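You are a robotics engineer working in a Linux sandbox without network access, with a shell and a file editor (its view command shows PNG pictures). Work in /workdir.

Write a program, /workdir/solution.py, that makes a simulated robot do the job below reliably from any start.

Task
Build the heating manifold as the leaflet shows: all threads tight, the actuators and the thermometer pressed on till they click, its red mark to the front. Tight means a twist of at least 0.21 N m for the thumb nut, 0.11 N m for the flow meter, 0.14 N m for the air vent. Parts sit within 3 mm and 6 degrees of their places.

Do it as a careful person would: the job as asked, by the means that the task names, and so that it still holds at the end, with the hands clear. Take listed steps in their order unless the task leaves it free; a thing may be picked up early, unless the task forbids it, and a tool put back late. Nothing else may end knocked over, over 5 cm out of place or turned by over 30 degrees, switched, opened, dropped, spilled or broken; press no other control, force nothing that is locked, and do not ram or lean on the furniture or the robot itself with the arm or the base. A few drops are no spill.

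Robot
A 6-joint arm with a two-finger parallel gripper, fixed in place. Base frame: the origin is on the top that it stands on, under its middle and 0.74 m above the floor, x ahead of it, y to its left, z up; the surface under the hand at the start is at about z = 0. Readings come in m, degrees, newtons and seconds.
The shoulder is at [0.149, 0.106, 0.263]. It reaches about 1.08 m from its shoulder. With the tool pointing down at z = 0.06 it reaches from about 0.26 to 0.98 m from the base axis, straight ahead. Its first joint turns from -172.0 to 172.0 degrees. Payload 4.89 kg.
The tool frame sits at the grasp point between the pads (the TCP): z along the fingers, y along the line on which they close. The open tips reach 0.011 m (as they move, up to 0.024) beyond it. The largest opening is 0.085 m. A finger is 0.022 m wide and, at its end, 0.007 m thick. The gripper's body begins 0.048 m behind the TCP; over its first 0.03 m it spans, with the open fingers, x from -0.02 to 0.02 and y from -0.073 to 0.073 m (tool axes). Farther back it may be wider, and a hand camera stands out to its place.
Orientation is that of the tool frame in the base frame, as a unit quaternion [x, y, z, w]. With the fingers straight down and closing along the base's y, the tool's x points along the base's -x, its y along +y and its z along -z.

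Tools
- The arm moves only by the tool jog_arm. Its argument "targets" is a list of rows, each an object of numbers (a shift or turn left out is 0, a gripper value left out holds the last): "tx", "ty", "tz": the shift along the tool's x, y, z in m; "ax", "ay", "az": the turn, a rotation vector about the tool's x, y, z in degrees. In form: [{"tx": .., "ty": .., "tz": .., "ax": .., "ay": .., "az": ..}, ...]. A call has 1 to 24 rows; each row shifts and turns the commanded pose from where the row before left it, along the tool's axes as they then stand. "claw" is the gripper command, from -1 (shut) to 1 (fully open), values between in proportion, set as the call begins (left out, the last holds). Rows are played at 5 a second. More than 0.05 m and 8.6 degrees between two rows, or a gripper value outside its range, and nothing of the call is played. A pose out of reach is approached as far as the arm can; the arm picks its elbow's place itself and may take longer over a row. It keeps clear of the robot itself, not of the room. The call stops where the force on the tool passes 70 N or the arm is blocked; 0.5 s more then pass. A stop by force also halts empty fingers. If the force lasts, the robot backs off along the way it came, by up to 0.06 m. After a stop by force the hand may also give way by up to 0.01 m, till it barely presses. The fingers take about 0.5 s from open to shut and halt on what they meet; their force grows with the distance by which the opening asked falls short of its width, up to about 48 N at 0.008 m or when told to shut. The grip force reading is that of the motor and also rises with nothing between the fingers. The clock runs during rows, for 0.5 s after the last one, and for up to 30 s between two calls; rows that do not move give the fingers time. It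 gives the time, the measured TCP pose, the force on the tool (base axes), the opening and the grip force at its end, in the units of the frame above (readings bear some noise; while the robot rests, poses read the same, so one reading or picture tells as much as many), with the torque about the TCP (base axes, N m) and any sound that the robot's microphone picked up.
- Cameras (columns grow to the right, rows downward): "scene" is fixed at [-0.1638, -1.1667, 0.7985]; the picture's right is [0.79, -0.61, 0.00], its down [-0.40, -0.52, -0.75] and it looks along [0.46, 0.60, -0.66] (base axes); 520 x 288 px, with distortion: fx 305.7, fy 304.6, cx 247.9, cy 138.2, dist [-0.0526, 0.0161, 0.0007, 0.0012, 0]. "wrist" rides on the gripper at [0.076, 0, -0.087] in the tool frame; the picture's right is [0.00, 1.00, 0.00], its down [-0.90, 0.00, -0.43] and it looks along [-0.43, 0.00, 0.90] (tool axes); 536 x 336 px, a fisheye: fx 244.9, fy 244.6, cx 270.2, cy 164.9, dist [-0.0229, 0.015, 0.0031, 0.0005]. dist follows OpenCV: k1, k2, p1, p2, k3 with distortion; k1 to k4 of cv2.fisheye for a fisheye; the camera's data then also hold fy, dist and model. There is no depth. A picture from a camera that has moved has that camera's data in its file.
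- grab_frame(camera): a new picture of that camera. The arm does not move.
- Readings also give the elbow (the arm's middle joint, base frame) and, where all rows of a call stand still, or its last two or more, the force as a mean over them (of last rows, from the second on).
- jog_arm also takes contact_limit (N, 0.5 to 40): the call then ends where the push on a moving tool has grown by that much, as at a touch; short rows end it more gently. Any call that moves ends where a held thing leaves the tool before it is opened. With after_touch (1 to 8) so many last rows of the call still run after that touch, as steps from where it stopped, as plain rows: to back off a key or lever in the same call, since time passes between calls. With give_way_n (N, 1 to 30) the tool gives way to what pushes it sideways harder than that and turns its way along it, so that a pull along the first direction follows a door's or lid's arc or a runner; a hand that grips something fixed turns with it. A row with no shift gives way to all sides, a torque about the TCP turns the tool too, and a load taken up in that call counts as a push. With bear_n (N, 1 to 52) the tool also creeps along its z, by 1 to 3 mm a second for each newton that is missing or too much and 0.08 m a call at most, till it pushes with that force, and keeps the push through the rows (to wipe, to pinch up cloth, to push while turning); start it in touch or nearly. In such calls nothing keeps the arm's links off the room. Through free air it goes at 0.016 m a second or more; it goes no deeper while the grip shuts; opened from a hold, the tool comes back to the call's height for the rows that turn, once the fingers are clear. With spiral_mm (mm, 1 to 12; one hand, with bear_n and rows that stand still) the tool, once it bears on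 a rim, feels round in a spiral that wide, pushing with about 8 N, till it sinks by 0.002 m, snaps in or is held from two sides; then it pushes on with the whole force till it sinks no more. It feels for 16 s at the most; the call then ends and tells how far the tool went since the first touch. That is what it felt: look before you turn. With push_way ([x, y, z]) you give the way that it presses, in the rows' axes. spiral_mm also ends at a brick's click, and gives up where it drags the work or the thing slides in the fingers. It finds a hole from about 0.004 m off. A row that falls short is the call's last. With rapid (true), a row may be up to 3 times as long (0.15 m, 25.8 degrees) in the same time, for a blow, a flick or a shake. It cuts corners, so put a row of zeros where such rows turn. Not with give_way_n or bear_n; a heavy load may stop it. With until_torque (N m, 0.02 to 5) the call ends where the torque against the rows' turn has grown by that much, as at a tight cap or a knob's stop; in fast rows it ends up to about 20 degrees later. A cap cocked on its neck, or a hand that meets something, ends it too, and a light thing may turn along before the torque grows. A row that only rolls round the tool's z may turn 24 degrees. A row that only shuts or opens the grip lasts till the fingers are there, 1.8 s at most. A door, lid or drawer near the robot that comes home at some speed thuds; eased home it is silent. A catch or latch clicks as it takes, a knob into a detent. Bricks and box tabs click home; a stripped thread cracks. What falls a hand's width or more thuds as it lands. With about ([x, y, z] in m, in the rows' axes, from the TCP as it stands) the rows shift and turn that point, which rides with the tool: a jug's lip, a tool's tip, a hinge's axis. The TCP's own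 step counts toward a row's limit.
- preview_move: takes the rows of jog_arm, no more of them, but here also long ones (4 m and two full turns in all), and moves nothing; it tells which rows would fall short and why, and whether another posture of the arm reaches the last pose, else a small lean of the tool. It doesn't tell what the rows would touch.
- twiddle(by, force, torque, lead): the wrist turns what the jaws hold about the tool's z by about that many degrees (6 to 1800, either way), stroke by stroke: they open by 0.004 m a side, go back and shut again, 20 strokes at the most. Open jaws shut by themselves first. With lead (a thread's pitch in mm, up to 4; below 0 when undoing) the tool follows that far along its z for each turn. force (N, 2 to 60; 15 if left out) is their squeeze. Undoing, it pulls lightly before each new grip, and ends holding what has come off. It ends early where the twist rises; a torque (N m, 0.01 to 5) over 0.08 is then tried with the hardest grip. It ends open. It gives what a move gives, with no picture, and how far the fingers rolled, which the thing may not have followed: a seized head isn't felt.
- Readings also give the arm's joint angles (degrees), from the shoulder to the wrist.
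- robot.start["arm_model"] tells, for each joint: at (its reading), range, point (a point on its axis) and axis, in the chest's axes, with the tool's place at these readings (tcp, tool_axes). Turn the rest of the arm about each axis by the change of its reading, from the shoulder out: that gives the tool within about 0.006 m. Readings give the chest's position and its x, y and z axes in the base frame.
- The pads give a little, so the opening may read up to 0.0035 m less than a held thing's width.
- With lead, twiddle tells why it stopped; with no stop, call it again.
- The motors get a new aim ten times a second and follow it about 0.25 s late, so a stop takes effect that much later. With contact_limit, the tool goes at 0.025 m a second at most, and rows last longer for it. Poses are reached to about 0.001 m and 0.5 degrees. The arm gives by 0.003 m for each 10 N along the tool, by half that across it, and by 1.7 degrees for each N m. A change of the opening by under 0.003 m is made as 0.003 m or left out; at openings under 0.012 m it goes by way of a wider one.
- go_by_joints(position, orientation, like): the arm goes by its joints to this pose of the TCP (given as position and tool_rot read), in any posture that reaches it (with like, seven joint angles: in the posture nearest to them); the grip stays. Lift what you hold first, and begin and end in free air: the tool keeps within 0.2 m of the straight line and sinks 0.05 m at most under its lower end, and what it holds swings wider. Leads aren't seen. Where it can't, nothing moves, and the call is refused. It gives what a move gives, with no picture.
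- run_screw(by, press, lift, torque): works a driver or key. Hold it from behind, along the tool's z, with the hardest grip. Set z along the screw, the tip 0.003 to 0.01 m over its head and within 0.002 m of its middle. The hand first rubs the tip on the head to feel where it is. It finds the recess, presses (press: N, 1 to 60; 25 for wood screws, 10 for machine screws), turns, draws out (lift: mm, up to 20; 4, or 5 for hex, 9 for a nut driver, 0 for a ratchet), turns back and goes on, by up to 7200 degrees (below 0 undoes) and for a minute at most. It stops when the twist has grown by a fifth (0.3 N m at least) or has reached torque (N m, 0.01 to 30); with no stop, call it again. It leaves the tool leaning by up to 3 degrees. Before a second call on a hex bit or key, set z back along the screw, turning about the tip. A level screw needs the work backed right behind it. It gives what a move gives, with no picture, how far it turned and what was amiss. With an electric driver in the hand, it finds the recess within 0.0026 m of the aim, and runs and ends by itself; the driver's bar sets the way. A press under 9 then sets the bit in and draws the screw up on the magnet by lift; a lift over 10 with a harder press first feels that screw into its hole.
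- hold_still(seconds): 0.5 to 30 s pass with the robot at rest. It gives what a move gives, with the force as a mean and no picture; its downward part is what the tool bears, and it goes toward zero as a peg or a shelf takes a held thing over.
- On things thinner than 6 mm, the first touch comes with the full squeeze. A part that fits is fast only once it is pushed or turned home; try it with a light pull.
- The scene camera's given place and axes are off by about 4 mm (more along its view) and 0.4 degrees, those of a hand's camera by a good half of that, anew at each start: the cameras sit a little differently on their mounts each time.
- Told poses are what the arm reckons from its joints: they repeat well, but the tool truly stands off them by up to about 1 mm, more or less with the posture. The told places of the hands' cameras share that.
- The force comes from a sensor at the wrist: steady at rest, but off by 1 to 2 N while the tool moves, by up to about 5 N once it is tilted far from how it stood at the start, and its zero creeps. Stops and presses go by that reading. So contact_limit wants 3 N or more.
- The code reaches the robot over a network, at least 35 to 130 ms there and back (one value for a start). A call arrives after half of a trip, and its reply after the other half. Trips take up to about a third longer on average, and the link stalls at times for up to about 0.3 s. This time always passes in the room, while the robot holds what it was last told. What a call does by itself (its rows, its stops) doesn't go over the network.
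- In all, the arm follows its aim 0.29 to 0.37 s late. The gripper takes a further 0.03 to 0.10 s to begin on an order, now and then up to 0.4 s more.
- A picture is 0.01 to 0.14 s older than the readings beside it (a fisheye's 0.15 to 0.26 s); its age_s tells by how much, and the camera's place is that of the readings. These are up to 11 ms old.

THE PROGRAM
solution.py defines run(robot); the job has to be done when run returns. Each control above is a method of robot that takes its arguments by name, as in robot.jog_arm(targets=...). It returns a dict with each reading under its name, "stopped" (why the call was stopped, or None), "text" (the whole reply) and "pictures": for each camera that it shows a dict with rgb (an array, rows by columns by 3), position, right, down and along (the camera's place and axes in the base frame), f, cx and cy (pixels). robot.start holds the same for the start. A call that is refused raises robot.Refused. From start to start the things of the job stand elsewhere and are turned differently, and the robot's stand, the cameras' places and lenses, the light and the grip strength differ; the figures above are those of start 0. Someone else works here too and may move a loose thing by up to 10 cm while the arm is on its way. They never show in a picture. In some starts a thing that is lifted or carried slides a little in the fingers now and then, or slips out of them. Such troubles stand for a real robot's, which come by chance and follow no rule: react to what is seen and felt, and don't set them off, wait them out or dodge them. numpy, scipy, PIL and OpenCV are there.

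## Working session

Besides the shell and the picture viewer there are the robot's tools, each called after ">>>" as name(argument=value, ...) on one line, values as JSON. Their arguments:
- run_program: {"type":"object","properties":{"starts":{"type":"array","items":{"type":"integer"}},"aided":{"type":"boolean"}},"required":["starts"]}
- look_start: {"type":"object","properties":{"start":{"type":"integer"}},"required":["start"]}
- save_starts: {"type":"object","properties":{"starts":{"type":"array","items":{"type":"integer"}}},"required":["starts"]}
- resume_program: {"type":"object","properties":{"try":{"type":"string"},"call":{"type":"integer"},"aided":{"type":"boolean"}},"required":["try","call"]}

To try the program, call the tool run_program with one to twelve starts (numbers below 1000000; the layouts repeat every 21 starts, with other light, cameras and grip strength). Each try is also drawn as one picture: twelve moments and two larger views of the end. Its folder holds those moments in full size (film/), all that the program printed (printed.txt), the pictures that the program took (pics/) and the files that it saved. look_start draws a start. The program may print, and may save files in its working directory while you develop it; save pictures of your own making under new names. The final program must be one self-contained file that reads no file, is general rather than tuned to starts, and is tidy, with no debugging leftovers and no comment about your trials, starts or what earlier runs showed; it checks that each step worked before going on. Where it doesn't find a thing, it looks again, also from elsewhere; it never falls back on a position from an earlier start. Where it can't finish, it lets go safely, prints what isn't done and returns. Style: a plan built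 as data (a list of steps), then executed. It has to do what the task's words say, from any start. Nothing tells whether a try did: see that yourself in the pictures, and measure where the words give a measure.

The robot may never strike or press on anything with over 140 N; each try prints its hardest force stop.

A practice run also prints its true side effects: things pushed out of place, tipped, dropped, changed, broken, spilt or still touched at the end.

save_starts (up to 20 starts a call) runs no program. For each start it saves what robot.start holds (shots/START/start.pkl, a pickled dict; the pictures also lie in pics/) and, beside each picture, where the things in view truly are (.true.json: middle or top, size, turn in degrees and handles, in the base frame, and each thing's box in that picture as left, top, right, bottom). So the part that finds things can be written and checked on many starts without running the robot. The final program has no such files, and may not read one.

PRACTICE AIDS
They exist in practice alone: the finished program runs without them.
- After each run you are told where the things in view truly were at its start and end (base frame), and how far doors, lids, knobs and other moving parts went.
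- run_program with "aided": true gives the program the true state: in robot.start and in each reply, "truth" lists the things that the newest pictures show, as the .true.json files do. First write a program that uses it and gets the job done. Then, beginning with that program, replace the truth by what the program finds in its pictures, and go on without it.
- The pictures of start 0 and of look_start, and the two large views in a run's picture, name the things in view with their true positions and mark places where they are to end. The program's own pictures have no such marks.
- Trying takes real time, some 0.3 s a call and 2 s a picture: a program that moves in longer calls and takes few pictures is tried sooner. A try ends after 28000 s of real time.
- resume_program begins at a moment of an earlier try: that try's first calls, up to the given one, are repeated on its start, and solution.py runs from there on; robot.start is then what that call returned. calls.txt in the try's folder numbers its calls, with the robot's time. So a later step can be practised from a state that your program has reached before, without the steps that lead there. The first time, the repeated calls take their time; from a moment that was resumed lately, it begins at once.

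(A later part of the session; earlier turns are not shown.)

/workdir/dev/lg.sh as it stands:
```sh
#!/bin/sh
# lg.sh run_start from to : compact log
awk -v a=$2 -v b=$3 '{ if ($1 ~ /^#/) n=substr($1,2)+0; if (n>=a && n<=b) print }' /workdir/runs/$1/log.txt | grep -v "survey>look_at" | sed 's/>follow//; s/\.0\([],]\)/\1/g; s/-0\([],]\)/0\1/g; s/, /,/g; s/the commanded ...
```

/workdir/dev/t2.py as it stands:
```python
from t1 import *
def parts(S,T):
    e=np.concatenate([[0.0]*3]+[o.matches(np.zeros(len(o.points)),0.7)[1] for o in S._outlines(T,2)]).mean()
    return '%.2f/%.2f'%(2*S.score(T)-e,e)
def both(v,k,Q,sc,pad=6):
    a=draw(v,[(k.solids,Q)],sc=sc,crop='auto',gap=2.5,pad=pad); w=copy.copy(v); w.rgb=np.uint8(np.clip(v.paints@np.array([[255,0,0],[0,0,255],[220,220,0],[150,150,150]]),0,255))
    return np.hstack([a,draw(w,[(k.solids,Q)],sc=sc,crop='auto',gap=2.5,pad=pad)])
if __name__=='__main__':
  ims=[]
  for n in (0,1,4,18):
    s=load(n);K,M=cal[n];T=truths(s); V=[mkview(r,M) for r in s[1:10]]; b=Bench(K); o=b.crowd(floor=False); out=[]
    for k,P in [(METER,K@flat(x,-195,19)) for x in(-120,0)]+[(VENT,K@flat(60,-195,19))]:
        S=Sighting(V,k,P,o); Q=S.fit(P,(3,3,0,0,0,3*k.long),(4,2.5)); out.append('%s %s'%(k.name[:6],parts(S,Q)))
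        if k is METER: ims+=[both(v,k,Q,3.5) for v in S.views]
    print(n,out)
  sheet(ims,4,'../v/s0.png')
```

```bash
cd /workdir; cat src/50_planning.py dev/dbg.py dev/vw.py
```

```text
# ---------------------------------------------------------------- planning moves and grasps

CAMERA, SIGHT = np.array([76.0, 0, -87]), unit(np.array([-0.36, 0, 0.93]))
STAND_OFF = 45.0
REGRASP = 60.0
Grip = namedtuple("Grip", "tool width lean cost")
Grasp = namedtuple("Grasp", "tool lifted opening grip use")


@functools.lru_cache(None)
def hand_points(opening):
    solids = hand_solids(opening)
    fingers = [solid for solid in solids if solid.high[2] > -30]
    return skin_of(fingers, 5), skin_of([solid for solid in solids if solid not in fingers], 14)


class Body:
    """The hand at some opening with the wrist behind it, and the points of what it holds."""

    def __init__(self, opening, load=None):
        self.fingers, self.rest = hand_points(round(opening))
        self.load = load

    def lowest(self, T):
        return min(apply(T, points)[:, 2].min() for points in (self.fingers, self.rest, self.load) if points is not None)

    def clearance(self, T, crowd, enough):
        groups = [(apply(T, self.fingers), 0), (apply(T, self.rest), 2), (Posture(T[:3, 3], T[:3, 2]).links, 60)]
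        for points, margin in groups + ([] if self.load is None else [(apply(T, self.load), 0)]):
            enough = crowd.clearance(points, enough + margin) - margin
        return enough


def raised(T, height):
    """T lifted to a height, and moved toward or away from the robot as far as its reach demands."""
    T = shifted(T, Z * max(0, height - T[2, 3]))
    out = unit((T[:3, 3] - SHOULDER) * (1, 1, 0))
    for by in sorted(range(-200, 101, 10), key=abs):
        if in_reach(shifted(T, out * by)):
            return shifted(T, out * by)
    return T


def routes(start, goal, body, crowd, hub, margin, pace):
    """Clear ways from start to goal, the lowest first: up, across and down, if need be by way of the hub."""
    def clear(a, b, need):
        return all(in_reach(T) and body.clearance(T, crowd, need + 0.1) > need for T in glide(a, b, 18, 12)[::-1])

    leaving, arriving = (min(body.clearance(T, crowd, margin + 1) - 1, margin) for T in (start, goal))
    if np.linalg.norm((goal - start)[:2, 3]) < 40 and clear(start, goal, min(leaving, arriving)):
        yield glide(start, goal)
    least = max(T[2, 3] - body.lowest(T) for T in (start, goal)) + 70
    for by_hub, height in itertools.product((False, True), least + np.array([0, 25, 50, 75, 100, 130, 170, 220])):
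        tops = [raised(start, height), raised(goal, height)]
        if by_hub:
            tops.insert(1, rolled(hub + Z * height, -Z, (roll_of(start) + roll_of(goal)) / 2))
        if (all(body.clearance(T, crowd, margin + 0.1) > margin for T in tops) and all(clear(a, b, margin) for a, b in zip(tops, tops[1:]))
                and clear(start, tops[0], min(leaving, 2)) and clear(tops[-1], goal, min(arriving, 2))):
            corners = [start] + tops + [goal]
            legs = [glide(a, b, pace) + [b] for a, b in zip(corners, corners[1:]) if not np.allclose(a, b, atol=0.01)]
            yield sum(legs, [])[:-1] or [goal]


def vantages(point, distance, bearing, crowd):
    """Clear tool poses that have the camera look at a point, best first; bearing is the side the camera should be on."""
    out, found = unit((point - SHOULDER) * (1, 1, 0)), []
    for lean, side, off in itertools.product((0, 15, -15, 30, -30, 45), (0, 25), range(-180, 180, 30)):
        R = swing(-Z, turn(np.cross(out, Z) * lean + out * side) @ -Z) @ turn(Z * (bearing + off)) @ np.diag([1.0, -1, -1])
        T = pose(point - R @ (CAMERA + distance * SIGHT), R)
        if reachable(T):
            found.append((abs(lean) + side + 0.4 * abs(off) + angle_between(R @ SIGHT, -Z), T))
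    return (T for _, T in sorted(found, key=lambda pair: pair[0]) if Body(60).clearance(T, crowd, 21) > 20)


@functools.lru_cache(None)
def grips_of(kind):
    """The ways to hold a part: tool poses in its frame, leaning from its axis about the line that the fingers close on."""
    width, low, high = kind.hold
    grips = []
    for lean, rise, side in itertools.product((0, 6, 12, 20, 30, 40, 50, 60, 75, 90, 105, 120, 135, 150, 180), (0, 1.5, 3, 4.5, 5.5), (-1, 1)):
        sin, cos = math.sin(math.radians(lean)), math.cos(math.radians(lean))
        way, up = np.array([sin, 0, -cos]), np.array([cos, 0, sin])
        from_corner = 11 if kind.long else np.clip(0.4 * (high - low) / max(sin, 0.01), 4, 11)
        unheld = rise + from_corner * sin
        if lean <= 60:
            tip = Z * (low + unheld) + (11 - from_corner) * up + X * 10 * sin * kind.long
        elif lean >= 120:
            tip = Z * (high - unheld) - (11 - from_corner) * up
        else:
            tip, unheld = Z * (low + high) / 2 + way * (6 - rise), 0
        if (lean <= 40 and high - low - rise >= 4 + 2 * sin) if kind.long else high - low - unheld >= 3:
            tool = pose(tip - way * tip_reach(width), np.array([np.cross(side * Y, way), side * Y, way]).T)
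            grips.append(Grip(tool, width, lean, lean + 4 * rise + (15 if side > 0 and lean else 0)))
    if kind is STRAP:
        grips += [grip._replace(tool=shifted(grip.tool, X * off), cost=grip.cost + abs(off) / 2) for grip in grips for off in (-45, -28, -12, 12, 28, 45)]
    if kind.reversible:
        for side in (-1, 1):
            tool = pose(kind.middle - X * (2 + tip_reach(high)), np.array([side * Y, side * Z, X]).T)
            grips.append(Grip(tool, high, 90, 120))
    return grips


def spins(step):
    return [flat(0, 0, 0, angle) for angle in range(0, 360, step or 15)]


def plan_grasp(thing, bench, now, cost_of_use, instead_of=None):
    """The best way to take a part; cost_of_use(grip) tells what it costs to go on with that hold (None: it can't be used)."""
    around = Crowd(bench.crowd(without=[thing, instead_of], floor=False).solids + placed([TABLE, BOARD], shifted(bench.kit, -Z)))
    everything = Crowd(around.solids + placed(thing.kind.solids, thing.T))
    options, uses, best = [], {}, (np.inf, None)
    for (k, grip), spin in itertools.product(enumerate(grips_of(thing.kind)), spins(180 * thing.kind.long)):
        T = thing.T @ spin @ grip.tool
        if T[2, 2] < -0.45:
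            key = len(options) if thing.kind.symmetry else k
            options.append((grip.cost + 0.4 * angle_between(T[:3, 2], -Z), T, grip._replace(tool=spin @ grip.tool), key))
    for cost, T, grip, key in sorted(options, key=lambda option: option[0]):
        if cost >= best[0]:
            break
        approach = [T @ pose(-Z * back) for back in (0, 12, 28, STAND_OFF)]
        if uses.get(key, 0) is None or not (reachable(T) and bench.allows(approach[-1])):
            continue
        cost += 0.02 * abs(roll_of(T) - roll_of(now)) + strain(T) + 8 * (not alike(approach[-1], now, 10, 20))
        room = Body(grip.width).clearance(T, around, 8) if cost < best[0] else 0
        for gap in (7, 4, 2.5) if room > 0.7 else ():
            space = min(Body(grip.width + 2 * gap).clearance(P, everything, 6) for P in approach)
            if space > 1.5:
                lifted = shifted(T, Z * 20)
                if not reachable(lifted) or Body(grip.width).clearance(lifted, around, 2) < 1.5:
                    lifted, cost = approach[-1], cost + 40
                if key not in uses:
                    uses[key] = cost_of_use(grip)
                if uses[key] is not None:
                    total = cost + uses[key] + 3 * (7 - gap) + 4 * max(0, min(gap, 5) - space) + 40 * (gap < 4) + 60 * (room < 1.5)
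                    best = min(best, (total, Grasp(T, lifted, grip.width + 2 * gap, grip, uses[key])), key=lambda pair: pair[0])
                break
    return best[1]


def plan_placing(thing, in_hand, width, places, lift, bench, roll):
    """The cost and the tool pose for bringing a held part straight down from lift to the best of some places, or (None, None)."""
    options, best, crowd = [], (np.inf, None), bench.crowd(without=[thing])
    for place in places:
        T = place @ inverse(in_hand)
        if T[2, 2] < -0.45 and bench.allows(T) and reachable(shifted(T, Z * lift)):
            options.append((0.03 * abs(roll_of(T) - roll) + strain(T), T))
    for cost, T in sorted(options, key=lambda option: option[0]):
        if cost >= best[0]:
            break
        space = 6
        for height in np.linspace(0, lift, math.ceil(lift / 15) + 1):
            if space > 1.5:
                space = Body(width + 8).clearance(shifted(T, Z * height), crowd, space)
        if space > 1.5:
            best = min(best, (cost + 3 * (6 - space), T), key=lambda pair: pair[0])
    return best if best[1] is not None else (None, None)


def rests_for(kind, tool):
    """How a part may be put down with a hold, as pairs of a cost and its rotation, the best first."""
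    way = tool[:3, 2]
    axis = unit(np.cross(way, Z)) if abs(way[2]) < 0.99 else tool[:3, 1]
    rests = [(tilt, turn(axis * side * tilt)) for tilt in kind.rests for side in (-1, 1)[:1 + bool(tilt)]]
    return sorted(((REGRASP + tilt + 0.3 * angle_between(R @ way, -Z), R) for tilt, R in rests if (R @ way)[2] < -0.47), key=lambda pair: pair[0])


def plan_resting(thing, in_hand, width, bench, now, cost_of_use):
    """Tool poses for putting a held part down where it can be taken with a better hold."""
    kind = thing.kind
    spots = bench.free_spots(kind.radius, bench.crowd(without=[thing], floor=False))
    for (cost, R), spot in itertools.product(rests_for(kind, inverse(in_hand)), spots[:40:2]):
        places = [bench.resting(kind, pose(spot + Z * 15) @ spin @ pose(-R @ kind.middle, R)) for spin in spins(30)]
        T = plan_placing(thing, in_hand, width, places, 30, bench, roll_of(now))[1]
        if T is None or strain(T):
            continue
        if R[2, 2] < 0.1:
            grasp = plan_grasp(Thing(kind, T @ in_hand), bench, T, cost_of_use, thing)
            if grasp is None or grasp.use > REGRASP + 80:
                continue
        yield T
import re,pickle,time,sys,traceback
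PATIENCE=2400
_LOG=open('log.txt','w'); _VIEWS=[]; _S={'calls':0,'job':None,'truth':[]}
_SKIP=('clock','position','tool_rot','force','moment','opening','grip_force','joint angles','elbow','joints allow','chest','mean force')
def log(*a): print(*a,file=_LOG,flush=True)
def _r(v,n=1): return np.round(np.asarray(v,float),n).tolist()
def _kit(p): return apply(inverse(_S['job'].bench.kit),p) if _S['job'] and _S['job'].bench else p
def _who(): return '>'.join(f.name for f in traceback.extract_stack() if f.filename.endswith('solution.py') and f.name in _NAMES)
_NAMES={k for c in (Job,Arm) for k in vars(c)}-{'do','attempt','_note','jog','__init__'}
_note0=Arm._note
def _n(self,reply):
    _note0(self,reply); _S['calls']+=1
    if _S['calls']>2500: raise SystemError('too many calls')
    t=' ; '.join(l for l in reply['text'].split('\n') if not l.startswith(_SKIP+('stops so far',))).replace("the force on the tool changed by as much as was asked; the commanded pose now lies on the row's line, as far along as the tool got",'touch')
    log(' #%d t%.0f'%(_S['calls']-1,reply['clock']),_who(),_r(_kit(self.T[:3,3])),'r%.0f l%.0f'%(roll_of(self.T),angle_between(self.T[:3,2],-Z)),'F',_r(self.force,0),'w%.1f/%.0f'%(self.opening,self.squeeze),t)
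    return reply
Arm._note=_n
_cf=Arm.can_follow
def _c(self,poses):
    _S['calls']+=1; some = [poses[k] for k in np.unique(np.linspace(0, len(poses) - 1, 24).round().astype(int))]
    t=self.robot.preview_move(targets=rows_through(self.aim, some))["text"]
    if "fall short" in t: log('  PREVIEW',_r(poses[-1][:3,3],0),_r(poses[-1][:3,2],2),re.sub(r'(\d+, )+','..',t)[:130])
    return "fall short" not in t
Arm.can_follow=_c
def _l(self):
    r=self.robot.grab_frame(camera='wrist'); _S['calls']+=1; _S['truth']=r.get('truth',[]); j=_S['job']; p=dict(r['pictures']['wrist']); p['rgb']=None
    _VIEWS.append(dict(who=_who(),call=_S['calls']-1,pic=p,tool=self.T,opening=self.opening,mount=self.mount,gains=self.gains,truth=_S['truth'],step=_S.get('step'),
        kit=j.bench and j.bench.kit,plate=j.bench and j.bench.plate.T,things=j.bench and [(t.kind.name,t.T,t.fitted,t is j.held) for t in j.bench.things],in_hand=j.in_hand if j.held else None))
    log(' #%d look %d'%(_S['calls']-1,len(_VIEWS)-1),_who())
    _S['view']=View(r['pictures']['wrist'],self.mount,self.gains,self.T,self.opening); return _S['view']
Arm.look=_l
def _true(kind,T):
    mid=apply(T,(10,0,16.9) if kind in BARS else kind.middle); c=[t for t in _S['truth'] if t['name']==kind.name]
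    if not c: return 'no truth'
    t=min(c,key=lambda t:np.linalg.norm(np.array(t['centre'])*1000-mid))
    return 'true-est %s tilt %.0f/%s'%(_r(np.array(t['centre'])*1000-mid),angle_between(T[:3,2],Z),t['tilt'])
def _after(cls,name,f):
    old=getattr(cls,name)
    def new(self,*a,**k):
        out=old(self,*a,**k); f(self,out,*a,**k); return out
    setattr(cls,name,new)
_after(Job,'__init__',lambda s,o,*a:_S.update(job=s))
_after(Bench,'refresh',lambda s,o,th,v:log('  refresh',th.kind.name,'%.2f'%getattr(th,'score',0),_r(_kit(th.middle),0),_true(th.kind,th.T)))
_after(Bench,'search',lambda s,o,v,w,*a,**k:log('  search',len(v),'missing',[k.name for k in s.missing(w)],' | '.join('%s %.2f %s t%.0f'%(t.kind.name[:6],getattr(t,'score',0),_r(_kit(t.middle),0),t.tilt) for t in s.things if t.kind in w and not t.fitted)))
_after(Job,'find_kit',lambda s,o:log('  kit',_r(s.bench.kit[:3,3]),'%.2f'%heading(s.bench.kit[:3,0]),'mount',_r(s.arm.mount[:3,3]),_r(turn_of(s.arm.mount[:3,:3]),2)))
_after(Job,'take',lambda s,o,th,g:log('  took lean',g.grip.lean,'cost',g.grip.cost,'in hand',_r(s.in_hand[:3,3])))
_after(Job,'check_hold',lambda s,o,v:log('  hold',_r(s.in_hand[:3,3]),'lean %.1f'%angle_between(s.in_hand[:3,2],-Z),_true(s.held.kind,v.tool@s.in_hand)))
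_after(Job,'check_host',lambda s,o,st,v:(lambda h:log('  host',_r(_kit(h.T[:3,3]),2),'%.2f'%wrap(heading(h.T[:3,0])-heading(s.bench.kit[:3,0])),_true(h.kind,h.T)))(s.host(st)))
def _mark(s,th):
    if th.kind is not THERMOMETER: return ''
    M=toward_mark(_S['view'],th.T); m='mark %s'%(M if M is None else '%.1f'%wrap(180+heading(M[:3,0])-heading(s.bench.plate.T[:3,0]))); print(m); return m
_after(Job,'confirm',lambda s,o,st,th:log('  confirm %.2f'%th.score,_true(th.kind,th.T),_mark(s,th)))
_after(Bench,'sits',lambda s,o,th,*a:o or log('  sits no %.2f'%th.score))
_do=Job.do
def _d(self,step):
    _S['step']=[k for k,s in enumerate(PLAN) if s is step][0]; log('STEP',_S['step'],step.kind.name,'cpu %.0f'%time.process_time()); return _do(self,step)
Job.do=_d
_print=print
def print(*a,**k):
    if 'file' not in k: _print('SAYS',*a,file=_LOG,flush=True); a=('[%s #%d]'%(_S.get('step'),_S['calls']),)+a
    _print(*a,**k)
_run=run
def run(robot):
    try: _run(robot)
    finally:
        pickle.dump(_VIEWS,open('views.pkl','wb')); print('cpu %.0f'%time.process_time())
from t2 import *
KIND={k.name:k for k in WANT}
class Run:
    def __init__(s,name):
        s.dir=glob.glob(f'/workdir/runs/{name}')[0]; s.recs=pickle.load(open(s.dir+'/views.pkl','rb')); s.files=sorted(glob.glob(s.dir+'/pics/*_wrist.png'),key=lambda f:int(f.split('/')[-1].split('_')[0]))[1:]; assert len(s.files)==len(s.recs),(len(s.files),len(s.recs))
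    def view(s,i):
        r=s.recs[i]; p=dict(r['pic']); p['rgb']=cv2.imread(s.files[i])[...,::-1].copy()
        m=next((q['mount'] for q in s.recs[i:] if q['kit'] is not None),r['mount'])
        if not hasattr(s,'gains'):
            s.gains=np.ones(3); i0=next(i for i,q in enumerate(s.recs) if q['kit'] is not None); s.gains=white_balance([s.view(j) for j in range(i0-4,i0)],s.recs[i0]['kit'])
        return View(p,m,s.gains,r['tool'],r['opening'])
    def bench(s,i):
        r=s.recs[i]; b=Bench(r['kit']); b.plate.T=r['plate']
        for k,T,f,h in r['things']:
            t=Thing(KIND[k],T); t.fitted=f; t.held=h; b.things.append(t)
        return b
    def target(s,i,b):
        r=s.recs[i]; aim=apply(r['tool'],(0,0,70)); return min([t for t in b.things if t.kind is PLAN[r['step']].kind],key=lambda t:np.linalg.norm(t.middle-aim))
```

```bash
cd /workdir; cat src/30_vision.py
```

```text
# ---------------------------------------------------------------- seeing

class View:
    """A picture with its camera. mount corrects the camera's told place, in the camera's axes, and gains its colour cast."""

    def __init__(self, picture, mount, gains, tool, opening):
        self.rgb = picture["rgb"]
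        u, _, v = np.linalg.svd(np.array([picture["right"], picture["down"], picture["along"]], float).T)
        self.told = pose(np.array(picture["position"]) * 1000, u @ v)
        self.focal = np.array([picture["f"], picture["fy"]], float)
        self.centre = np.array([picture["cx"], picture["cy"]], float)
        self.lens = np.array(picture["dist"], float)
        self.tool = tool
        self.remount(mount)
        self.usable = self._usable(opening)
        self.rebalance(gains)

    def remount(self, mount):
        self.T = self.told @ mount
        self.eye = self.T[:3, 3]

    def rebalance(self, gains):
        r, g, b = cv2.split(np.float32(np.minimum(self.rgb * gains, 255)))
        self.tones = np.dstack([0.3 * r + 0.55 * g + 0.15 * b, 1.2 * (r - g), 1.5 * (g - b)])
        self.dimness = 10 + 0.3 * np.median(self.tones[self.usable > 0, 0])
        self.paints = self._paints(*(cv2.GaussianBlur(c, (0, 0), 0.6) for c in (r, g, b)))
        self.may_be = self.paints.copy()  # brass in a glare shows white
        self.may_be[..., BRASS] = np.maximum(self.paints[..., BRASS], np.clip((self.tones[..., 0] - 200) / 30, 0, 0.8))

    def _usable(self, opening):
        """Pixels that show the room, not the lens's rim or the hand."""
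        mask = np.zeros(self.rgb.shape[:2], np.uint8)
        mask[3:-3, 3:-3] = 1
        v, u = np.indices(mask.shape)
        mask[np.hypot(u - self.centre[0], v - self.centre[1]) > 1.04 * self.focal[0]] = 0
        mask[self.shadow(placed(hand_solids(opening, with_camera=False), self.tool))] = 0
        return mask

    def shadow(self, solids):
        """The pixels that some solids take up."""
        mask = np.zeros(self.rgb.shape[:2], np.uint8)
        for solid in solids:
            corners = self.project(apply(solid.at, solid.skin(max(12, np.max(solid.high - solid.low) / 8))))
            cv2.fillConvexPoly(mask, cv2.convexHull(np.round(corners).astype(np.int32)), 1)
        return cv2.dilate(mask, np.ones((5, 5), np.uint8)) > 0

    def _usual(self, image, share):
        """What an image of values from 0 to 1 mostly is around each pixel, but at least a share of what it is on wood."""
        wood = max(np.percentile(image[self.usable > 0], 70), 0.2)
        coarse = np.where(self.usable > 0, image, wood)[2::4, 2::4]
        around = cv2.medianBlur(np.uint8(np.clip(coarse, 0, 1) * 255), 25).astype(np.float32) / 255
        return np.maximum(cv2.resize(around, image.shape[::-1]), share * wood)

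    def _paints(self, r, g, b):
        """How surely each pixel is red, blue, brass or grey (white and black too), as against the wood around it."""
        warmth, light = (r - b) / (r + 12), r / 255
        wood = self._usual(warmth, 0.6)
        red = np.clip(((r - g) / (r + 12) - 0.6 * wood - 0.15) / 0.15, 0, 1)
        blue = np.clip(((b - r) / (b + 12) - 0.15) / 0.15, 0, 1)
        brass = np.clip(((g - b) / (g + 12) - 0.7 * wood - 0.11) / 0.12, 0, 1 - red)
        grey = np.maximum((0.85 - warmth / wood) / 0.35, (0.55 - light / self._usual(light, 0.2)) / 0.15)
        return np.dstack([red, blue, brass, np.clip(grey, 0, (1 - red - brass) * (1 - blue))]).astype(np.float32)

    def looks_on(self, block, frame):
        """The pixels whose rays meet the top of a block."""
        v, u = np.mgrid[2:self.rgb.shape[0]:4, 2:self.rgb.shape[1]:4]
        rays = self.rays(np.c_[u.ravel(), v.ravel()]) @ frame[:3, :3]
        hit = np.isfinite(block.entry(apply(inverse(frame), self.eye), rays, 10.0))
        return cv2.resize(np.uint8(hit.reshape(u.shape)), self.rgb.shape[1::-1], interpolation=cv2.INTER_NEAREST)

    def project(self, points, T=None):
        T = self.T if T is None else T
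        x, y, z = np.moveaxis((points - T[:3, 3]) @ T[:3, :3], -1, 0)
        k, r = self.lens, np.hypot(x, y) + 1e-9
        a = np.minimum(np.arctan2(r, z), 1.5)
        a2 = a * a
        scale = a * (1 + a2 * (k[0] + a2 * (k[1] + a2 * (k[2] + a2 * k[3])))) / r
        return np.stack([x * scale, y * scale], -1) * self.focal + self.centre

    def rays(self, pixels):
        plain = ((np.asarray(pixels, float) - self.centre) / self.focal).reshape(-1, 1, 2)
        plain = cv2.fisheye.undistortPoints(plain, np.eye(3), self.lens).reshape(-1, 2)
        return unit(np.c_[plain, np.ones(len(plain))]) @ self.T[:3, :3].T

    def sample(self, image, pixels):
        """The image's values at an array of pixel positions (0 outside)."""
        where = np.asarray(pixels, np.float32).reshape(-1, 2)
        count = len(where)
        where = np.vstack([where, np.zeros((-count % 512 or 512, 2), np.float32)]).reshape(-1, 512, 2)
        values = cv2.remap(image, where, None, cv2.INTER_LINEAR)
        return values.reshape(-1, *image.shape[2:])[:count].reshape(np.shape(pixels)[:-1] + image.shape[2:])

    def shows(self, points):
        return self.sample(self.usable, self.project(points)) > 0


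class Outline:
    """The edges of a model that one view should show, and how strong the picture's edges are near them."""
    STEP = 0.5

    def __init__(self, view, solids, T, reach, gap, cover=()):
        self.view = view
        eye = apply(inverse(T), view.eye)
        points, tangents = [], []
        for solid in solids:
            if solid.drawn:
                p, t = solid.edges(apply(inverse(solid.at), eye), gap)
                points.append(apply(solid.at, p))
                tangents.append(t @ solid.at[:3, :3].T)
        points, tangents = np.vstack(points), np.vstack(tangents)
        keep = np.flatnonzero(view.shows(apply(T, points)))
        rays, depth = unit(points[keep] - eye), np.linalg.norm(points[keep] - eye, axis=1)
        seen = first_hit(solids, eye, rays, 0.15)[0] > depth - 0.5
        seen &= first_hit(cover, view.eye, rays @ T[:3, :3].T, -1.0)[0] > depth - 4
        self.keep = keep = keep[seen]
        self.points = points[keep]
        self.pixels = view.project(apply(T, self.points))
        along = unit(view.project(apply(T, self.points + 0.1 * tangents[keep])) - self.pixels)
        self.normals = along[:, ::-1] * (1, -1)
        self.offsets = np.arange(-reach, reach + 0.01, self.STEP)
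        across = np.arange(-reach - 0.5, reach + 0.51, self.STEP)
        grid = self.pixels[:, None] + across[:, None] * self.normals[:, None]
        tones = sum(view.sample(view.tones, grid + side * along[:, None]) for side in (-1, 0, 1)) / 3
        self.change = np.linalg.norm(tones[:, 2:] - tones[:, :-2], axis=-1) / (tones[:, 1:-1, 0] + view.dimness)
        self.change *= view.sample(view.usable, grid[:, 1:-1])

    def misses(self, T, camera=None):
        """How far, across the edges, the model at T lies from where this outline was drawn."""
        return np.sum((self.view.project(apply(T, self.points), camera) - self.pixels) * self.normals, -1)

    def peaks(self):
        """The picture's edges on each normal: their offsets and weights (0 where there is none)."""
        before, here, after = self.change[:, :-2], self.change[:, 1:-1], self.change[:, 2:]
        bend = np.minimum(before - 2 * here + after, -1e-6)
        offsets = self.offsets[1:-1] + self.STEP * np.clip(0.5 * (before - after) / bend, -0.5, 0.5)
        return offsets, (here > before) * (here >= after) * here ** 2 / (here ** 2 + 0.05 ** 2)

    def matches(self, misses, width):
        """The edge that each point is drawn to from where it lies now, and the weight of that match."""
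        offsets, weights = self.peaks()
        weights = weights * np.exp(-0.5 * ((offsets - misses[:, None]) / width) ** 2)
        rows, best = np.arange(len(weights)), weights.argmax(1)
        return offsets[rows, best], weights[rows, best]


def solve(outlines, misses_of, sigma, widths, start=None):
    """Finds the parameters that lay the outlines on the pictures' edges.

    misses_of(x) gives each outline's misses; sigma is how far each parameter may be from start."""
    sigma = np.asarray(sigma, float)
    free = np.flatnonzero(sigma)
    start = np.zeros(len(sigma)) if start is None else start
    x, now = np.zeros(len(sigma)), np.concatenate(misses_of(np.zeros(len(sigma))))
    slopes = np.stack([(np.concatenate(misses_of(np.eye(len(sigma))[k] * 0.05)) - now) / 0.05 for k in free], 1)
    for width in widths:
        misses = misses_of(x)
        found = [outline.matches(m, width) for outline, m in zip(outlines, misses)]
        errors = np.concatenate([f[0] for f in found]) - np.concatenate(misses)
        weights = np.concatenate([f[1] for f in found])
        prior = sigma[free] ** -2.0
        normal = slopes.T @ (weights[:, None] * slopes) + np.diag(prior)
        x[free] += np.linalg.solve(normal, slopes.T @ (weights * errors) - prior * (x - start)[free])
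    return x


def calibrate(views, T):
    """Fits the plate's place and the camera's true mount together, from views at several rolls."""
    mount = np.eye(4)
    for reach, widths in ((7, (4, 3, 2)), (3, (1.5, 1, 1)), (2, (0.8, 0.7, 0.6))):
        outlines = [Outline(view, PLATE.solids, T, reach, 3) for view in views]

        def misses_of(x):
            return [outline.misses(nudged(T, x[:6]), view.T @ nudged(np.eye(4), x[6:12] + np.r_[x[12 + 3 * k:15 + 3 * k], 0, 0, 0]))
                    for k, (view, outline) in enumerate(zip(views, outlines))]

        told = np.r_[np.zeros(6), -mount[:3, 3], -turn_of(mount[:3, :3]), np.zeros(3 * len(views))]
        x = solve(outlines, misses_of, [5, 5, 0.1, 0, 0, 1] + [1, 1, 1, 0.1, 0.1, 0.1] + [0.08] * 3 * len(views), widths, told)
        T, mount = nudged(T, x[:6]), mount @ nudged(np.eye(4), x[6:12])
        for view in views:
            view.remount(mount)
    return T, mount


def white_balance(views, T):
    """The gains for red, green and blue that give the plate at T its own grey."""
    points = apply(T, np.mgrid[-60:61:5, -80:81:5, 16:17].reshape(3, -1).T)
    colours = np.vstack([view.sample(view.rgb, view.project(points))[view.shows(points)] for view in views]) + 0.5
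    colours = colours[colours.max(1) <= np.percentile(colours.max(1), 60)]
    gains = (0.96, 1, 1.025) / np.mean(colours / colours[:, 1:2], axis=0)
    return gains / gains.min()


class Sighting:
    """Lays the model of one kind of part on some views, near a given place."""

    def __init__(self, views, kind, near, others, most=2):
        self.kind, self.gap = kind, 4 if kind.long else 2.5
        middle = apply(near, kind.middle)
        shares = {view: view.shows(apply(near, kind.halo[::7])).mean() for view in views}
        views = [view for view in views if shares[view] > 0.3]
        self.views = sorted(views, key=lambda view: np.sum((view.eye - middle) ** 2 * (2, 2, 1)) / shares[view] ** 3)[:most]
        self.covers = [others.in_line(view.eye, middle, kind.radius + 10) for view in self.views]

    def _outlines(self, T, reach):
        return [Outline(view, self.kind.solids, T, reach, self.gap, cover) for view, cover in zip(self.views, self.covers)]

    def fit(self, T, sigma, reaches=(6, 2.5), axes=np.eye(3)):
        """The pose near T that suits the pictures' edges; sigma holds three shifts and three turns in the given axes."""
        middle, total = pose(self.kind.middle), np.zeros(6)
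        for reach in reaches if self.views else ():
            def moved(x):
                return nudged(T @ middle, np.r_[axes @ x[:3], axes @ x[3:]]) @ inverse(middle)

            outlines = self._outlines(T, reach)
            x = solve(outlines, lambda x: [o.misses(moved(x)) for o in outlines], sigma, reach * np.array([0.55, 0.4, 0.3]), -total)
            T, total = moved(x), total + x
        return T

    def _colour_match(self, T, shifts):
        """For each shift of T: how well the part's colours fill its shape and end at its border."""
        right, judged = 0.0, 10.0
        points, middle = apply(T, self.kind.probes), apply(T, self.kind.middle)
        for view, cover in zip(self.views, self.covers):
            eye, rays = apply(inverse(T), view.eye), unit(points - view.eye)
            depth, index = first_hit(self.kind.solids, eye, rays @ T[:3, :3], 0.8)
            around = first_hit(self.kind.solids, eye, rays @ T[:3, :3], -2.0)[1] < 0
            counts = (around | (index >= 0)) & (self.kind.paints[index] != ANY) & (first_hit(cover, view.eye, rays)[0] >= depth - 4)
            pixels = view.project(points[counts]) + (view.project(middle + shifts) - view.project(middle))[:, None]
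            seen = view.sample(view.usable, pixels)
            inside, outside = (seen * view.sample(paints, pixels)[:, np.arange(counts.sum()), self.kind.paints[index[counts]]]
                               for paints in (view.may_be, view.paints))
            right = right + inside @ ~around[counts]
            judged = judged + (0.2 + 0.8 * seen) @ ~around[counts] + outside @ around[counts]
        return right / judged * np.ones(len(shifts))

    def align(self, T, reach, axes=(X, Y)):
        """The best colour match, and the pose for it, among shifts of T along two axes."""
        steps = np.linspace(-reach, reach, 9)
        shifts = (steps[:, None, None] * axes[0] + steps[:, None] * axes[1]).reshape(-1, 3)
        match = self._colour_match(T, shifts) - 1e-3 * np.linalg.norm(shifts, axis=1)
        return match.max(), shifted(T, shifts[match.argmax()])

    def edge_match(self, T):
        """How well the pictures show the part's edges at T, from 0 to 1."""
        return np.concatenate([[0.0] * 3] + [o.matches(np.zeros(len(o.points)), 0.7)[1] for o in self._outlines(T, 2)]).mean()

    def score(self, T):
        """How well the views bear the part out at T, from 0 to 1, by its colours and its edges."""
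        return (self._colour_match(T, np.zeros((1, 3)))[0] + self.edge_match(T)) / 2


def fit_held(view, kind, T, tip):
    """The pose of a held part that was at T, but may have slid down or tipped about the finger tips."""
    sighting = Sighting([view], kind, T, Crowd(ROBOT_STAND))
    pivot, found = view.tool @ pose(Z * (tip - 4)), []
    for drop, by in itertools.product(range(0, 16, 3), (0, -6, 6, -14, 14)):
        start = shifted(pivot @ pose(R=turn(Y * by)) @ inverse(pivot) @ T, -Z * drop)
        fitted = sighting.fit(start, (1, 0.7, 1, 0.1, 0.7, 0.1), (4, 2.5), view.tool[:3, :3])
        found.append((sighting.edge_match(fitted) - 0.06 * (drop > 0) - 0.1 * (by != 0), fitted))
    return max(found, key=lambda pair: pair[0])[1]


def toward_mark(view, T):
    """The thermometer's pose, turned about its stem so that x points from the hub to the red mark; None if they don't show."""
    grid = np.dstack(np.mgrid[-18:18.1:0.25, -18:18.1:0.25])
    points = apply(T, np.dstack([grid, grid[..., 0] * 0 + THERMOMETER.hold[2]]))
    tones = view.sample(view.tones, view.project(points))
    light, red = tones[..., 0], tones[..., 1] / (tones[..., 0] + view.dimness)

    def within(point, radius):
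        return np.linalg.norm(grid - point, axis=-1) < radius

    def blob(image, size, where, radius):
        smooth = cv2.GaussianBlur(image, (0, 0), 4 * size) * where
        weights = np.maximum(image - smooth.max() / 2, 0) * within(grid.reshape(-1, 2)[smooth.argmax()], radius) + 1e-9
        return np.tensordot(weights, grid, 2) / weights.sum(), smooth.max()

    hub = blob(np.median(light) - light - np.maximum(tones[..., 1], 0), 0.8, within(0, 5), 2.5)[0]
    mark, redness = blob(red - np.median(red), 1.5, within(hub, 14) & ~within(hub, 7), 7.5)
    if redness < 0.06 or abs(np.linalg.norm(mark - hub) - 11) > 1.5 or not view.shows(points[within(mark, 4)]).all():
        return None
    return T @ flat(0, 0, 0, heading(mark - hub))


class Chart:
    """The colours that views agree on over a level of some frame, leaving out what known solids account for."""

    def __init__(self, views, weights, frame, extent, height, cell):
        self.frame, self.height, self.cell = frame, height, cell
        self.xs, self.ys = np.meshgrid(np.arange(*extent[0], cell), np.arange(*extent[1], cell), indexing="ij")
        points = apply(frame, np.dstack([self.xs, self.ys, self.xs * 0 + height]))
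        total, seen = 0.0, 0.01
        for view, weight in zip(views, weights):
            pixels = view.project(points).astype(np.float32)
            steep = unit(np.float32(view.eye - points))[..., 2:] ** 5
            weight = cv2.remap(weight, pixels, None, cv2.INTER_NEAREST) * steep
            total, seen = total + weight * cv2.remap(view.paints, pixels, None, cv2.INTER_LINEAR), seen + weight
        self.paints = total / seen

    def spots(self, paint):
        """Small patches of one colour, as rows of score, x, y, z and yaw."""
        near, wide = (cv2.GaussianBlur(self.paints[..., paint], (0, 0), size / self.cell) for size in (10, 25))
        scores = near - wide
        i, j = np.nonzero((scores > 0.1) & (scores >= cv2.dilate(scores, np.ones((5, 5)))))
        return np.c_[scores[i, j], self.xs[i, j], self.ys[i, j], i * 0 + self.height, i * 0]

    def shapes(self, kind):
        """Places and turns where the colours suit a long part seen from above, as rows like those of spots."""
        top = kind.halo[kind.halo[:, 2] == kind.halo[:, 2].max()]
        probes = np.vstack([top * (0.93, 0.75, 1), top[::2] * (1.1, 1.3, 1)])
        index = first_hit(kind.solids, Z * 5000, unit(probes - Z * 5000))[1]
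        groups = np.where(index < 0, -1, kind.paints[index])
        worth = [(-1 if g < 0 else 1 if g == kind.paint else 0.4) / np.sum(groups == g) for g in groups]
        pad, size = math.ceil(1.4 * kind.radius / self.cell), math.ceil(20 / self.cell)
        level = np.pad(self.paints, ((pad, pad), (pad, pad), (0, 1)))
        i, j = np.nonzero(cv2.blur(self.paints[..., kind.paint] + self.paints[..., BRASS], (size, size)) > 0.5)
        cells = np.ravel_multi_index((i, j, 0 * i), level.shape)[:, None]
        found = []
        for yaw in range(0, kind.symmetry, 6):
            di, dj = np.round(probes @ turn(Z * yaw)[:2].T / self.cell).astype(int).T + pad
            scores = level.take(cells + np.ravel_multi_index((di, dj, kind.paints[index]), level.shape)) @ np.float32(worth)
            found.append(np.c_[scores, self.xs[i, j], self.ys[i, j], i * 0 + self.height, i * 0 + yaw][scores > 0.2])
        return np.vstack(found)

    def best(self, rows, count, length=25, width=25):
        """The poses of the best rows, no two within that length and width of each other."""
        places = []
        while len(rows) and len(places) < count:
            row = rows[rows[:, 0].argmax()]
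            places.append(self.frame @ flat(*row[1:]))
            rows = rows[np.any(np.abs((rows[:, 1:3] - row[1:3]) @ turn(Z * row[4])[:2, :2]) > (length, width), axis=1)]
        return places


def unexplained(view, solids, within=1):
    """For each colour, the pixels where it can't be owed to one of the solids."""
    free = view.usable * within * ~view.shadow([solid for solid in solids if solid.paint == ANY])
    return np.dstack([free * ~view.shadow([s for s in solids if s.paint == paint]) for paint in range(ANY)]).astype(np.float32)
```

```bash
cd /workdir; grep -n "STEP" runs/016_start0/log.txt | head -20; dev/lg.sh 016_start0 185 260 230
```

```text
28:STEP 0 flow bar cpu 15
51:STEP 1 return bar cpu 16
76:STEP 2 clamp strap cpu 17
99:STEP 3 clamp strap cpu 17
124:STEP 4 thumb nut cpu 18
152:STEP 5 thumb nut cpu 19
190:STEP 6 flow meter cpu 21
215:STEP 7 flow meter cpu 22
292:STEP 8 flow meter cpu 25
 #185 t620 screw>twiddle [44.9,25,128.2] r124 l1 F [0,-1,-1] w31.6/0 fingers rolled: 900.0 ; strokes: 6
 #186 t644 screw>twiddle [45.3,24.6,127.3] r86 l1 F [0,-1,0] w31.6/0 fingers rolled: 161.0 ; strokes: 3 ; stopped: the twist at the wrist rose to the torque asked for
 #187 t644 screw>claw [45.3,24.6,127.3] r86 l1 F [0,-1,0] w31.6/0 
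 #188 t646 screw>withdraw [45.3,25.1,177.4] r86 l1 F [0,-1,-1] w31.6/0 
 #189 look 33 confirm
  confirm 0.71 true-est [-0.4,0.3,0.3] tilt 0/0 
STEP 7 flow meter cpu 22
 #191 t649 fetch>approach>travel [0.4,-195.2,112] r70 l0 F [0,-1,0] w35.5/0 
 #192 look 34 fetch>approach
  refresh flow meter 0.63 [-6,-199,50] true-est [-53.5,4.4,0.5] tilt 0/0
 #193 t651 fetch>approach [-6,-198.6,111.9] r69 l0 F [0,-1,0] w35.5/0 
 #194 t653 fetch>take>advance>feel_to [-5.7,-198.8,80.8] r69 l0 F [0,-1,0] w35.5/0 
 #195 t654 fetch>take>advance>feel_to [-6,-199.1,78.8] r69 l0 F [0,-1,0] w35.5/0 
 #196 t655 fetch>take>advance>feel_to [-6.6,-198.4,75.8] r69 l0 F [0,-2,0] w35.5/0 
 #197 t656 fetch>take>advance>feel_to [-6.7,-198.7,74.8] r70 l0 F [0,-1,0] w35.5/0 
 #198 t658 fetch>take>advance>feel_to [-6.6,-198.5,66.1] r70 l0 F [0,-1,0] w35.5/0 
 #199 t660 fetch>take>claw [-6.6,-198.5,66.1] r70 l0 F [0,-1,0] w20.7/48 
 #200 t661 fetch>take [-6.8,-198.4,86.2] r70 l0 F [0,-1,-1] w20.7/48 
  took lean 0 cost 0 in hand [0.1,0,47.1]
 #202 t666 insert>travel [46.6,-25.2,151.7] r-58 l0 F [0,-1,0] w20.7/47 
 #203 t667 insert>travel [46.6,-25.2,152] r-58 l0 F [0,-1,0] w20.7/48 
 #204 look 35 insert
  hold [-2.3,0.2,50.8] lean 6.4 true-est [-0.5,50.3,-20.5] tilt 6/0
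  host [45.39,0.01,41.2] 90.13 true-est [-0.4,0.6,-0.1] tilt 0/0
 #206 t672 put_down>travel [4.8,249.5,82.9] r-62 l7 F [0,-1,0] w20.7/48 
 #207 t675 put_down>feel_to [5.1,249.9,58.3] r-62 l7 F [1,-1,1] w20.7/48 stopped in row 12: touch
 #208 t677 put_down>let_go>claw [5.1,249.9,58.3] r-62 l7 F [0,-1,0] w29.6/0 
 #209 t678 put_down>let_go>withdraw [5.1,250.1,88.4] r-62 l7 F [1,-1,0] w29.6/0 
 #211 t679 fetch>approach>travel [1.6,250.5,105] r-66 l0 F [0,-1,-1] w35.5/0 
 #212 look 36 fetch>approach
  refresh flow meter 0.69 [-8,250,43] true-est [52.9,-224.9,68.5] tilt 0/0
 #213 t680 fetch>approach [-7.9,251,104.9] r-68 l0 F [0,-1,0] w35.5/0 
 #214 t683 fetch>take>advance>feel_to [-8.8,249.7,74] r-68 l0 F [0,-1,0] w35.5/0 
 #215 t684 fetch>take>advance>feel_to [-8.3,250.7,70.9] r-68 l0 F [0,-1,0] w35.5/0 
 #216 t686 fetch>take>advance>feel_to [-8.2,250.4,59.1] r-68 l1 F [0,-1,0] w35.5/0 
 #217 t688 fetch>take>claw [-8.2,250.3,59.3] r-68 l1 F [0,-1,1] w20.7/48 
 #218 t689 fetch>take [-8.1,250.6,79.9] r-68 l1 F [0,-1,-1] w20.7/48 
  took lean 0 cost 0 in hand [0.1,0,47.3]
 #220 t694 insert>travel [46.1,-25,149.7] r-58 l0 F [0,-1,0] w20.7/48 
 #221 look 37 insert
  hold [-0.2,0.5,47.8] lean 0.8 true-est [-1.1,49.9,-21.4] tilt 1/0
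  host [45.23,0.19,41.2] 90.12 true-est [-0.3,0.5,-0.1] tilt 0/0
 #222 t695 insert>advance>feel_to [45.5,-25.9,145.4] r-58 l1 F [0,-1,0] w20.7/48 
 #223 t696 insert>advance>feel_to [45.5,-26.1,142] r-58 l1 F [0,-1,0] w20.7/48 
 #224 t697 insert>advance>feel_to [45.4,-24.6,140] r-58 l1 F [0,-2,0] w20.7/48 
 #225 t698 insert>advance>feel_to [45,-26.1,137.8] r-58 l1 F [-1,-1,0] w20.7/47 
 #226 t699 insert>advance>feel_to [45.5,-25.5,133.5] r-58 l1 F [-1,-3,-3] w20.7/48 stopped in row 4: touch
 #227 t720 screw>twiddle [46.1,-24.5,132.3] r-28 l1 F [0,-1,0] w0.0/38 fingers rolled: 210.0 ; strokes: 2 ; stopped: the grip shut on nothing
 #228 t721 screw>claw [46.3,-24.2,133.2] r-28 l1 F [0,-1,0] w32.0/0 
 #229 t723 screw>withdraw [46.2,-24.1,183.6] r-28 l0 F [0,-1,-1] w32.0/0 
SAYS flow meter: it doesn't come tight
 #231 t724 recover>look_around>look_at>travel [42.8,-22.3,234.9] r-28 l0 F [1,-1,0] w0.0/39 
 #232 look 38 recover>look_around>look_at
 #234 t728 recover>look_around>look_at>travel [43.1,-27.6,235.5] r-128 l0 F [0,-1,0] w0.0/38 
 #235 look 39 recover>look_around>look_at
  sits no 0.41
  search 2 missing ['flow meter'] flow m 0.76 [-60,-195,50] t0
 #237 t731 fetch>approach>travel [-60.1,-194.5,111.2] r-130 l0 F [1,-1,0] w36.0/0 
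 #238 look 40 fetch>approach
  refresh flow meter 0.84 [-60,-195,50] true-est [0.1,0.8,0.5] tilt 0/0
 #239 t734 fetch>take>advance>feel_to [-59.7,-195.6,81.8] r-130 l0 F [1,-1,0] w36.0/0 
 #240 t735 fetch>take>advance>feel_to [-60.7,-195.1,77.6] r-130 l0 F [0,-1,0] w36.0/0 
 #241 t736 fetch>take>advance>feel_to [-59.7,-195.8,76.4] r-130 l1 F [0,-1,0] w36.0/0 
 #242 t737 fetch>take>advance>feel_to [-59.7,-195.9,74.4] r-130 l0 F [0,-1,0] w36.0/0 
 #243 t739 fetch>take>advance>feel_to [-59.8,-196,66.9] r-130 l0 F [0,-1,0] w36.0/0 
 #244 t741 fetch>take>claw [-59.9,-195.8,66.5] r-130 l0 F [0,-1,1] w21.3/48 
 #245 t742 fetch>take [-60,-195.5,86.4] r-130 l0 F [0,-1,-1] w21.3/48 
  took lean 0 cost 0 in hand [-0.4,0,47.5]
 #247 t746 insert>travel [44.9,-25.2,152.6] r-58 l0 F [0,0,0] w21.3/48 
 #248 look 41 insert
  hold [-0.6,0.5,47.4] lean 0.9 true-est [-0.2,0.3,0.3] tilt 1/0
  host [45.45,-0.15,41.2] 90.12 true-est [-0.5,-0.2,-0.1] tilt 0/0
 #249 t747 insert>advance>feel_to [45.1,-25,145.3] r-58 l1 F [0,-1,0] w21.3/48 
 #250 t748 insert>advance>feel_to [46,-26.2,140.6] r-58 l1 F [0,-1,0] w21.3/49 
 #251 t749 insert>advance>feel_to [45.3,-25.6,139.8] r-58 l1 F [0,-1,0] w21.3/47 
 #252 t750 insert>advance>feel_to [45,-25.1,138.8] r-58 l1 F [1,-1,0] w21.3/48 
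 #253 t752 insert>advance>feel_to [45.3,-25,132.9] r-58 l1 F [0,-1,1] w21.3/47 stopped in row 4: touch
 #254 t805 screw>twiddle [45.3,-25.2,128.2] r122 l1 F [0,-1,0] w31.6/0 fingers rolled: 900.0 ; strokes: 6
 #255 t828 screw>twiddle [45.3,-25.4,127.1] r79 l1 F [0,-1,0] w31.6/0 fingers rolled: 162.0 ; strokes: 3 ; stopped: the twist at the wrist rose to the torque asked for
 #256 t829 screw>claw [45.3,-25.4,127.2] r79 l1 F [0,-1,0] w31.6/0 
 #257 t830 screw>withdraw [45.7,-25.7,177.7] r79 l1 F [1,-1,0] w31.6/0 
 #258 look 42 confirm
  confirm 0.72 true-est [-0.5,0.8,0.3] tilt 0/0 
STEP 8 flow meter cpu 25
```

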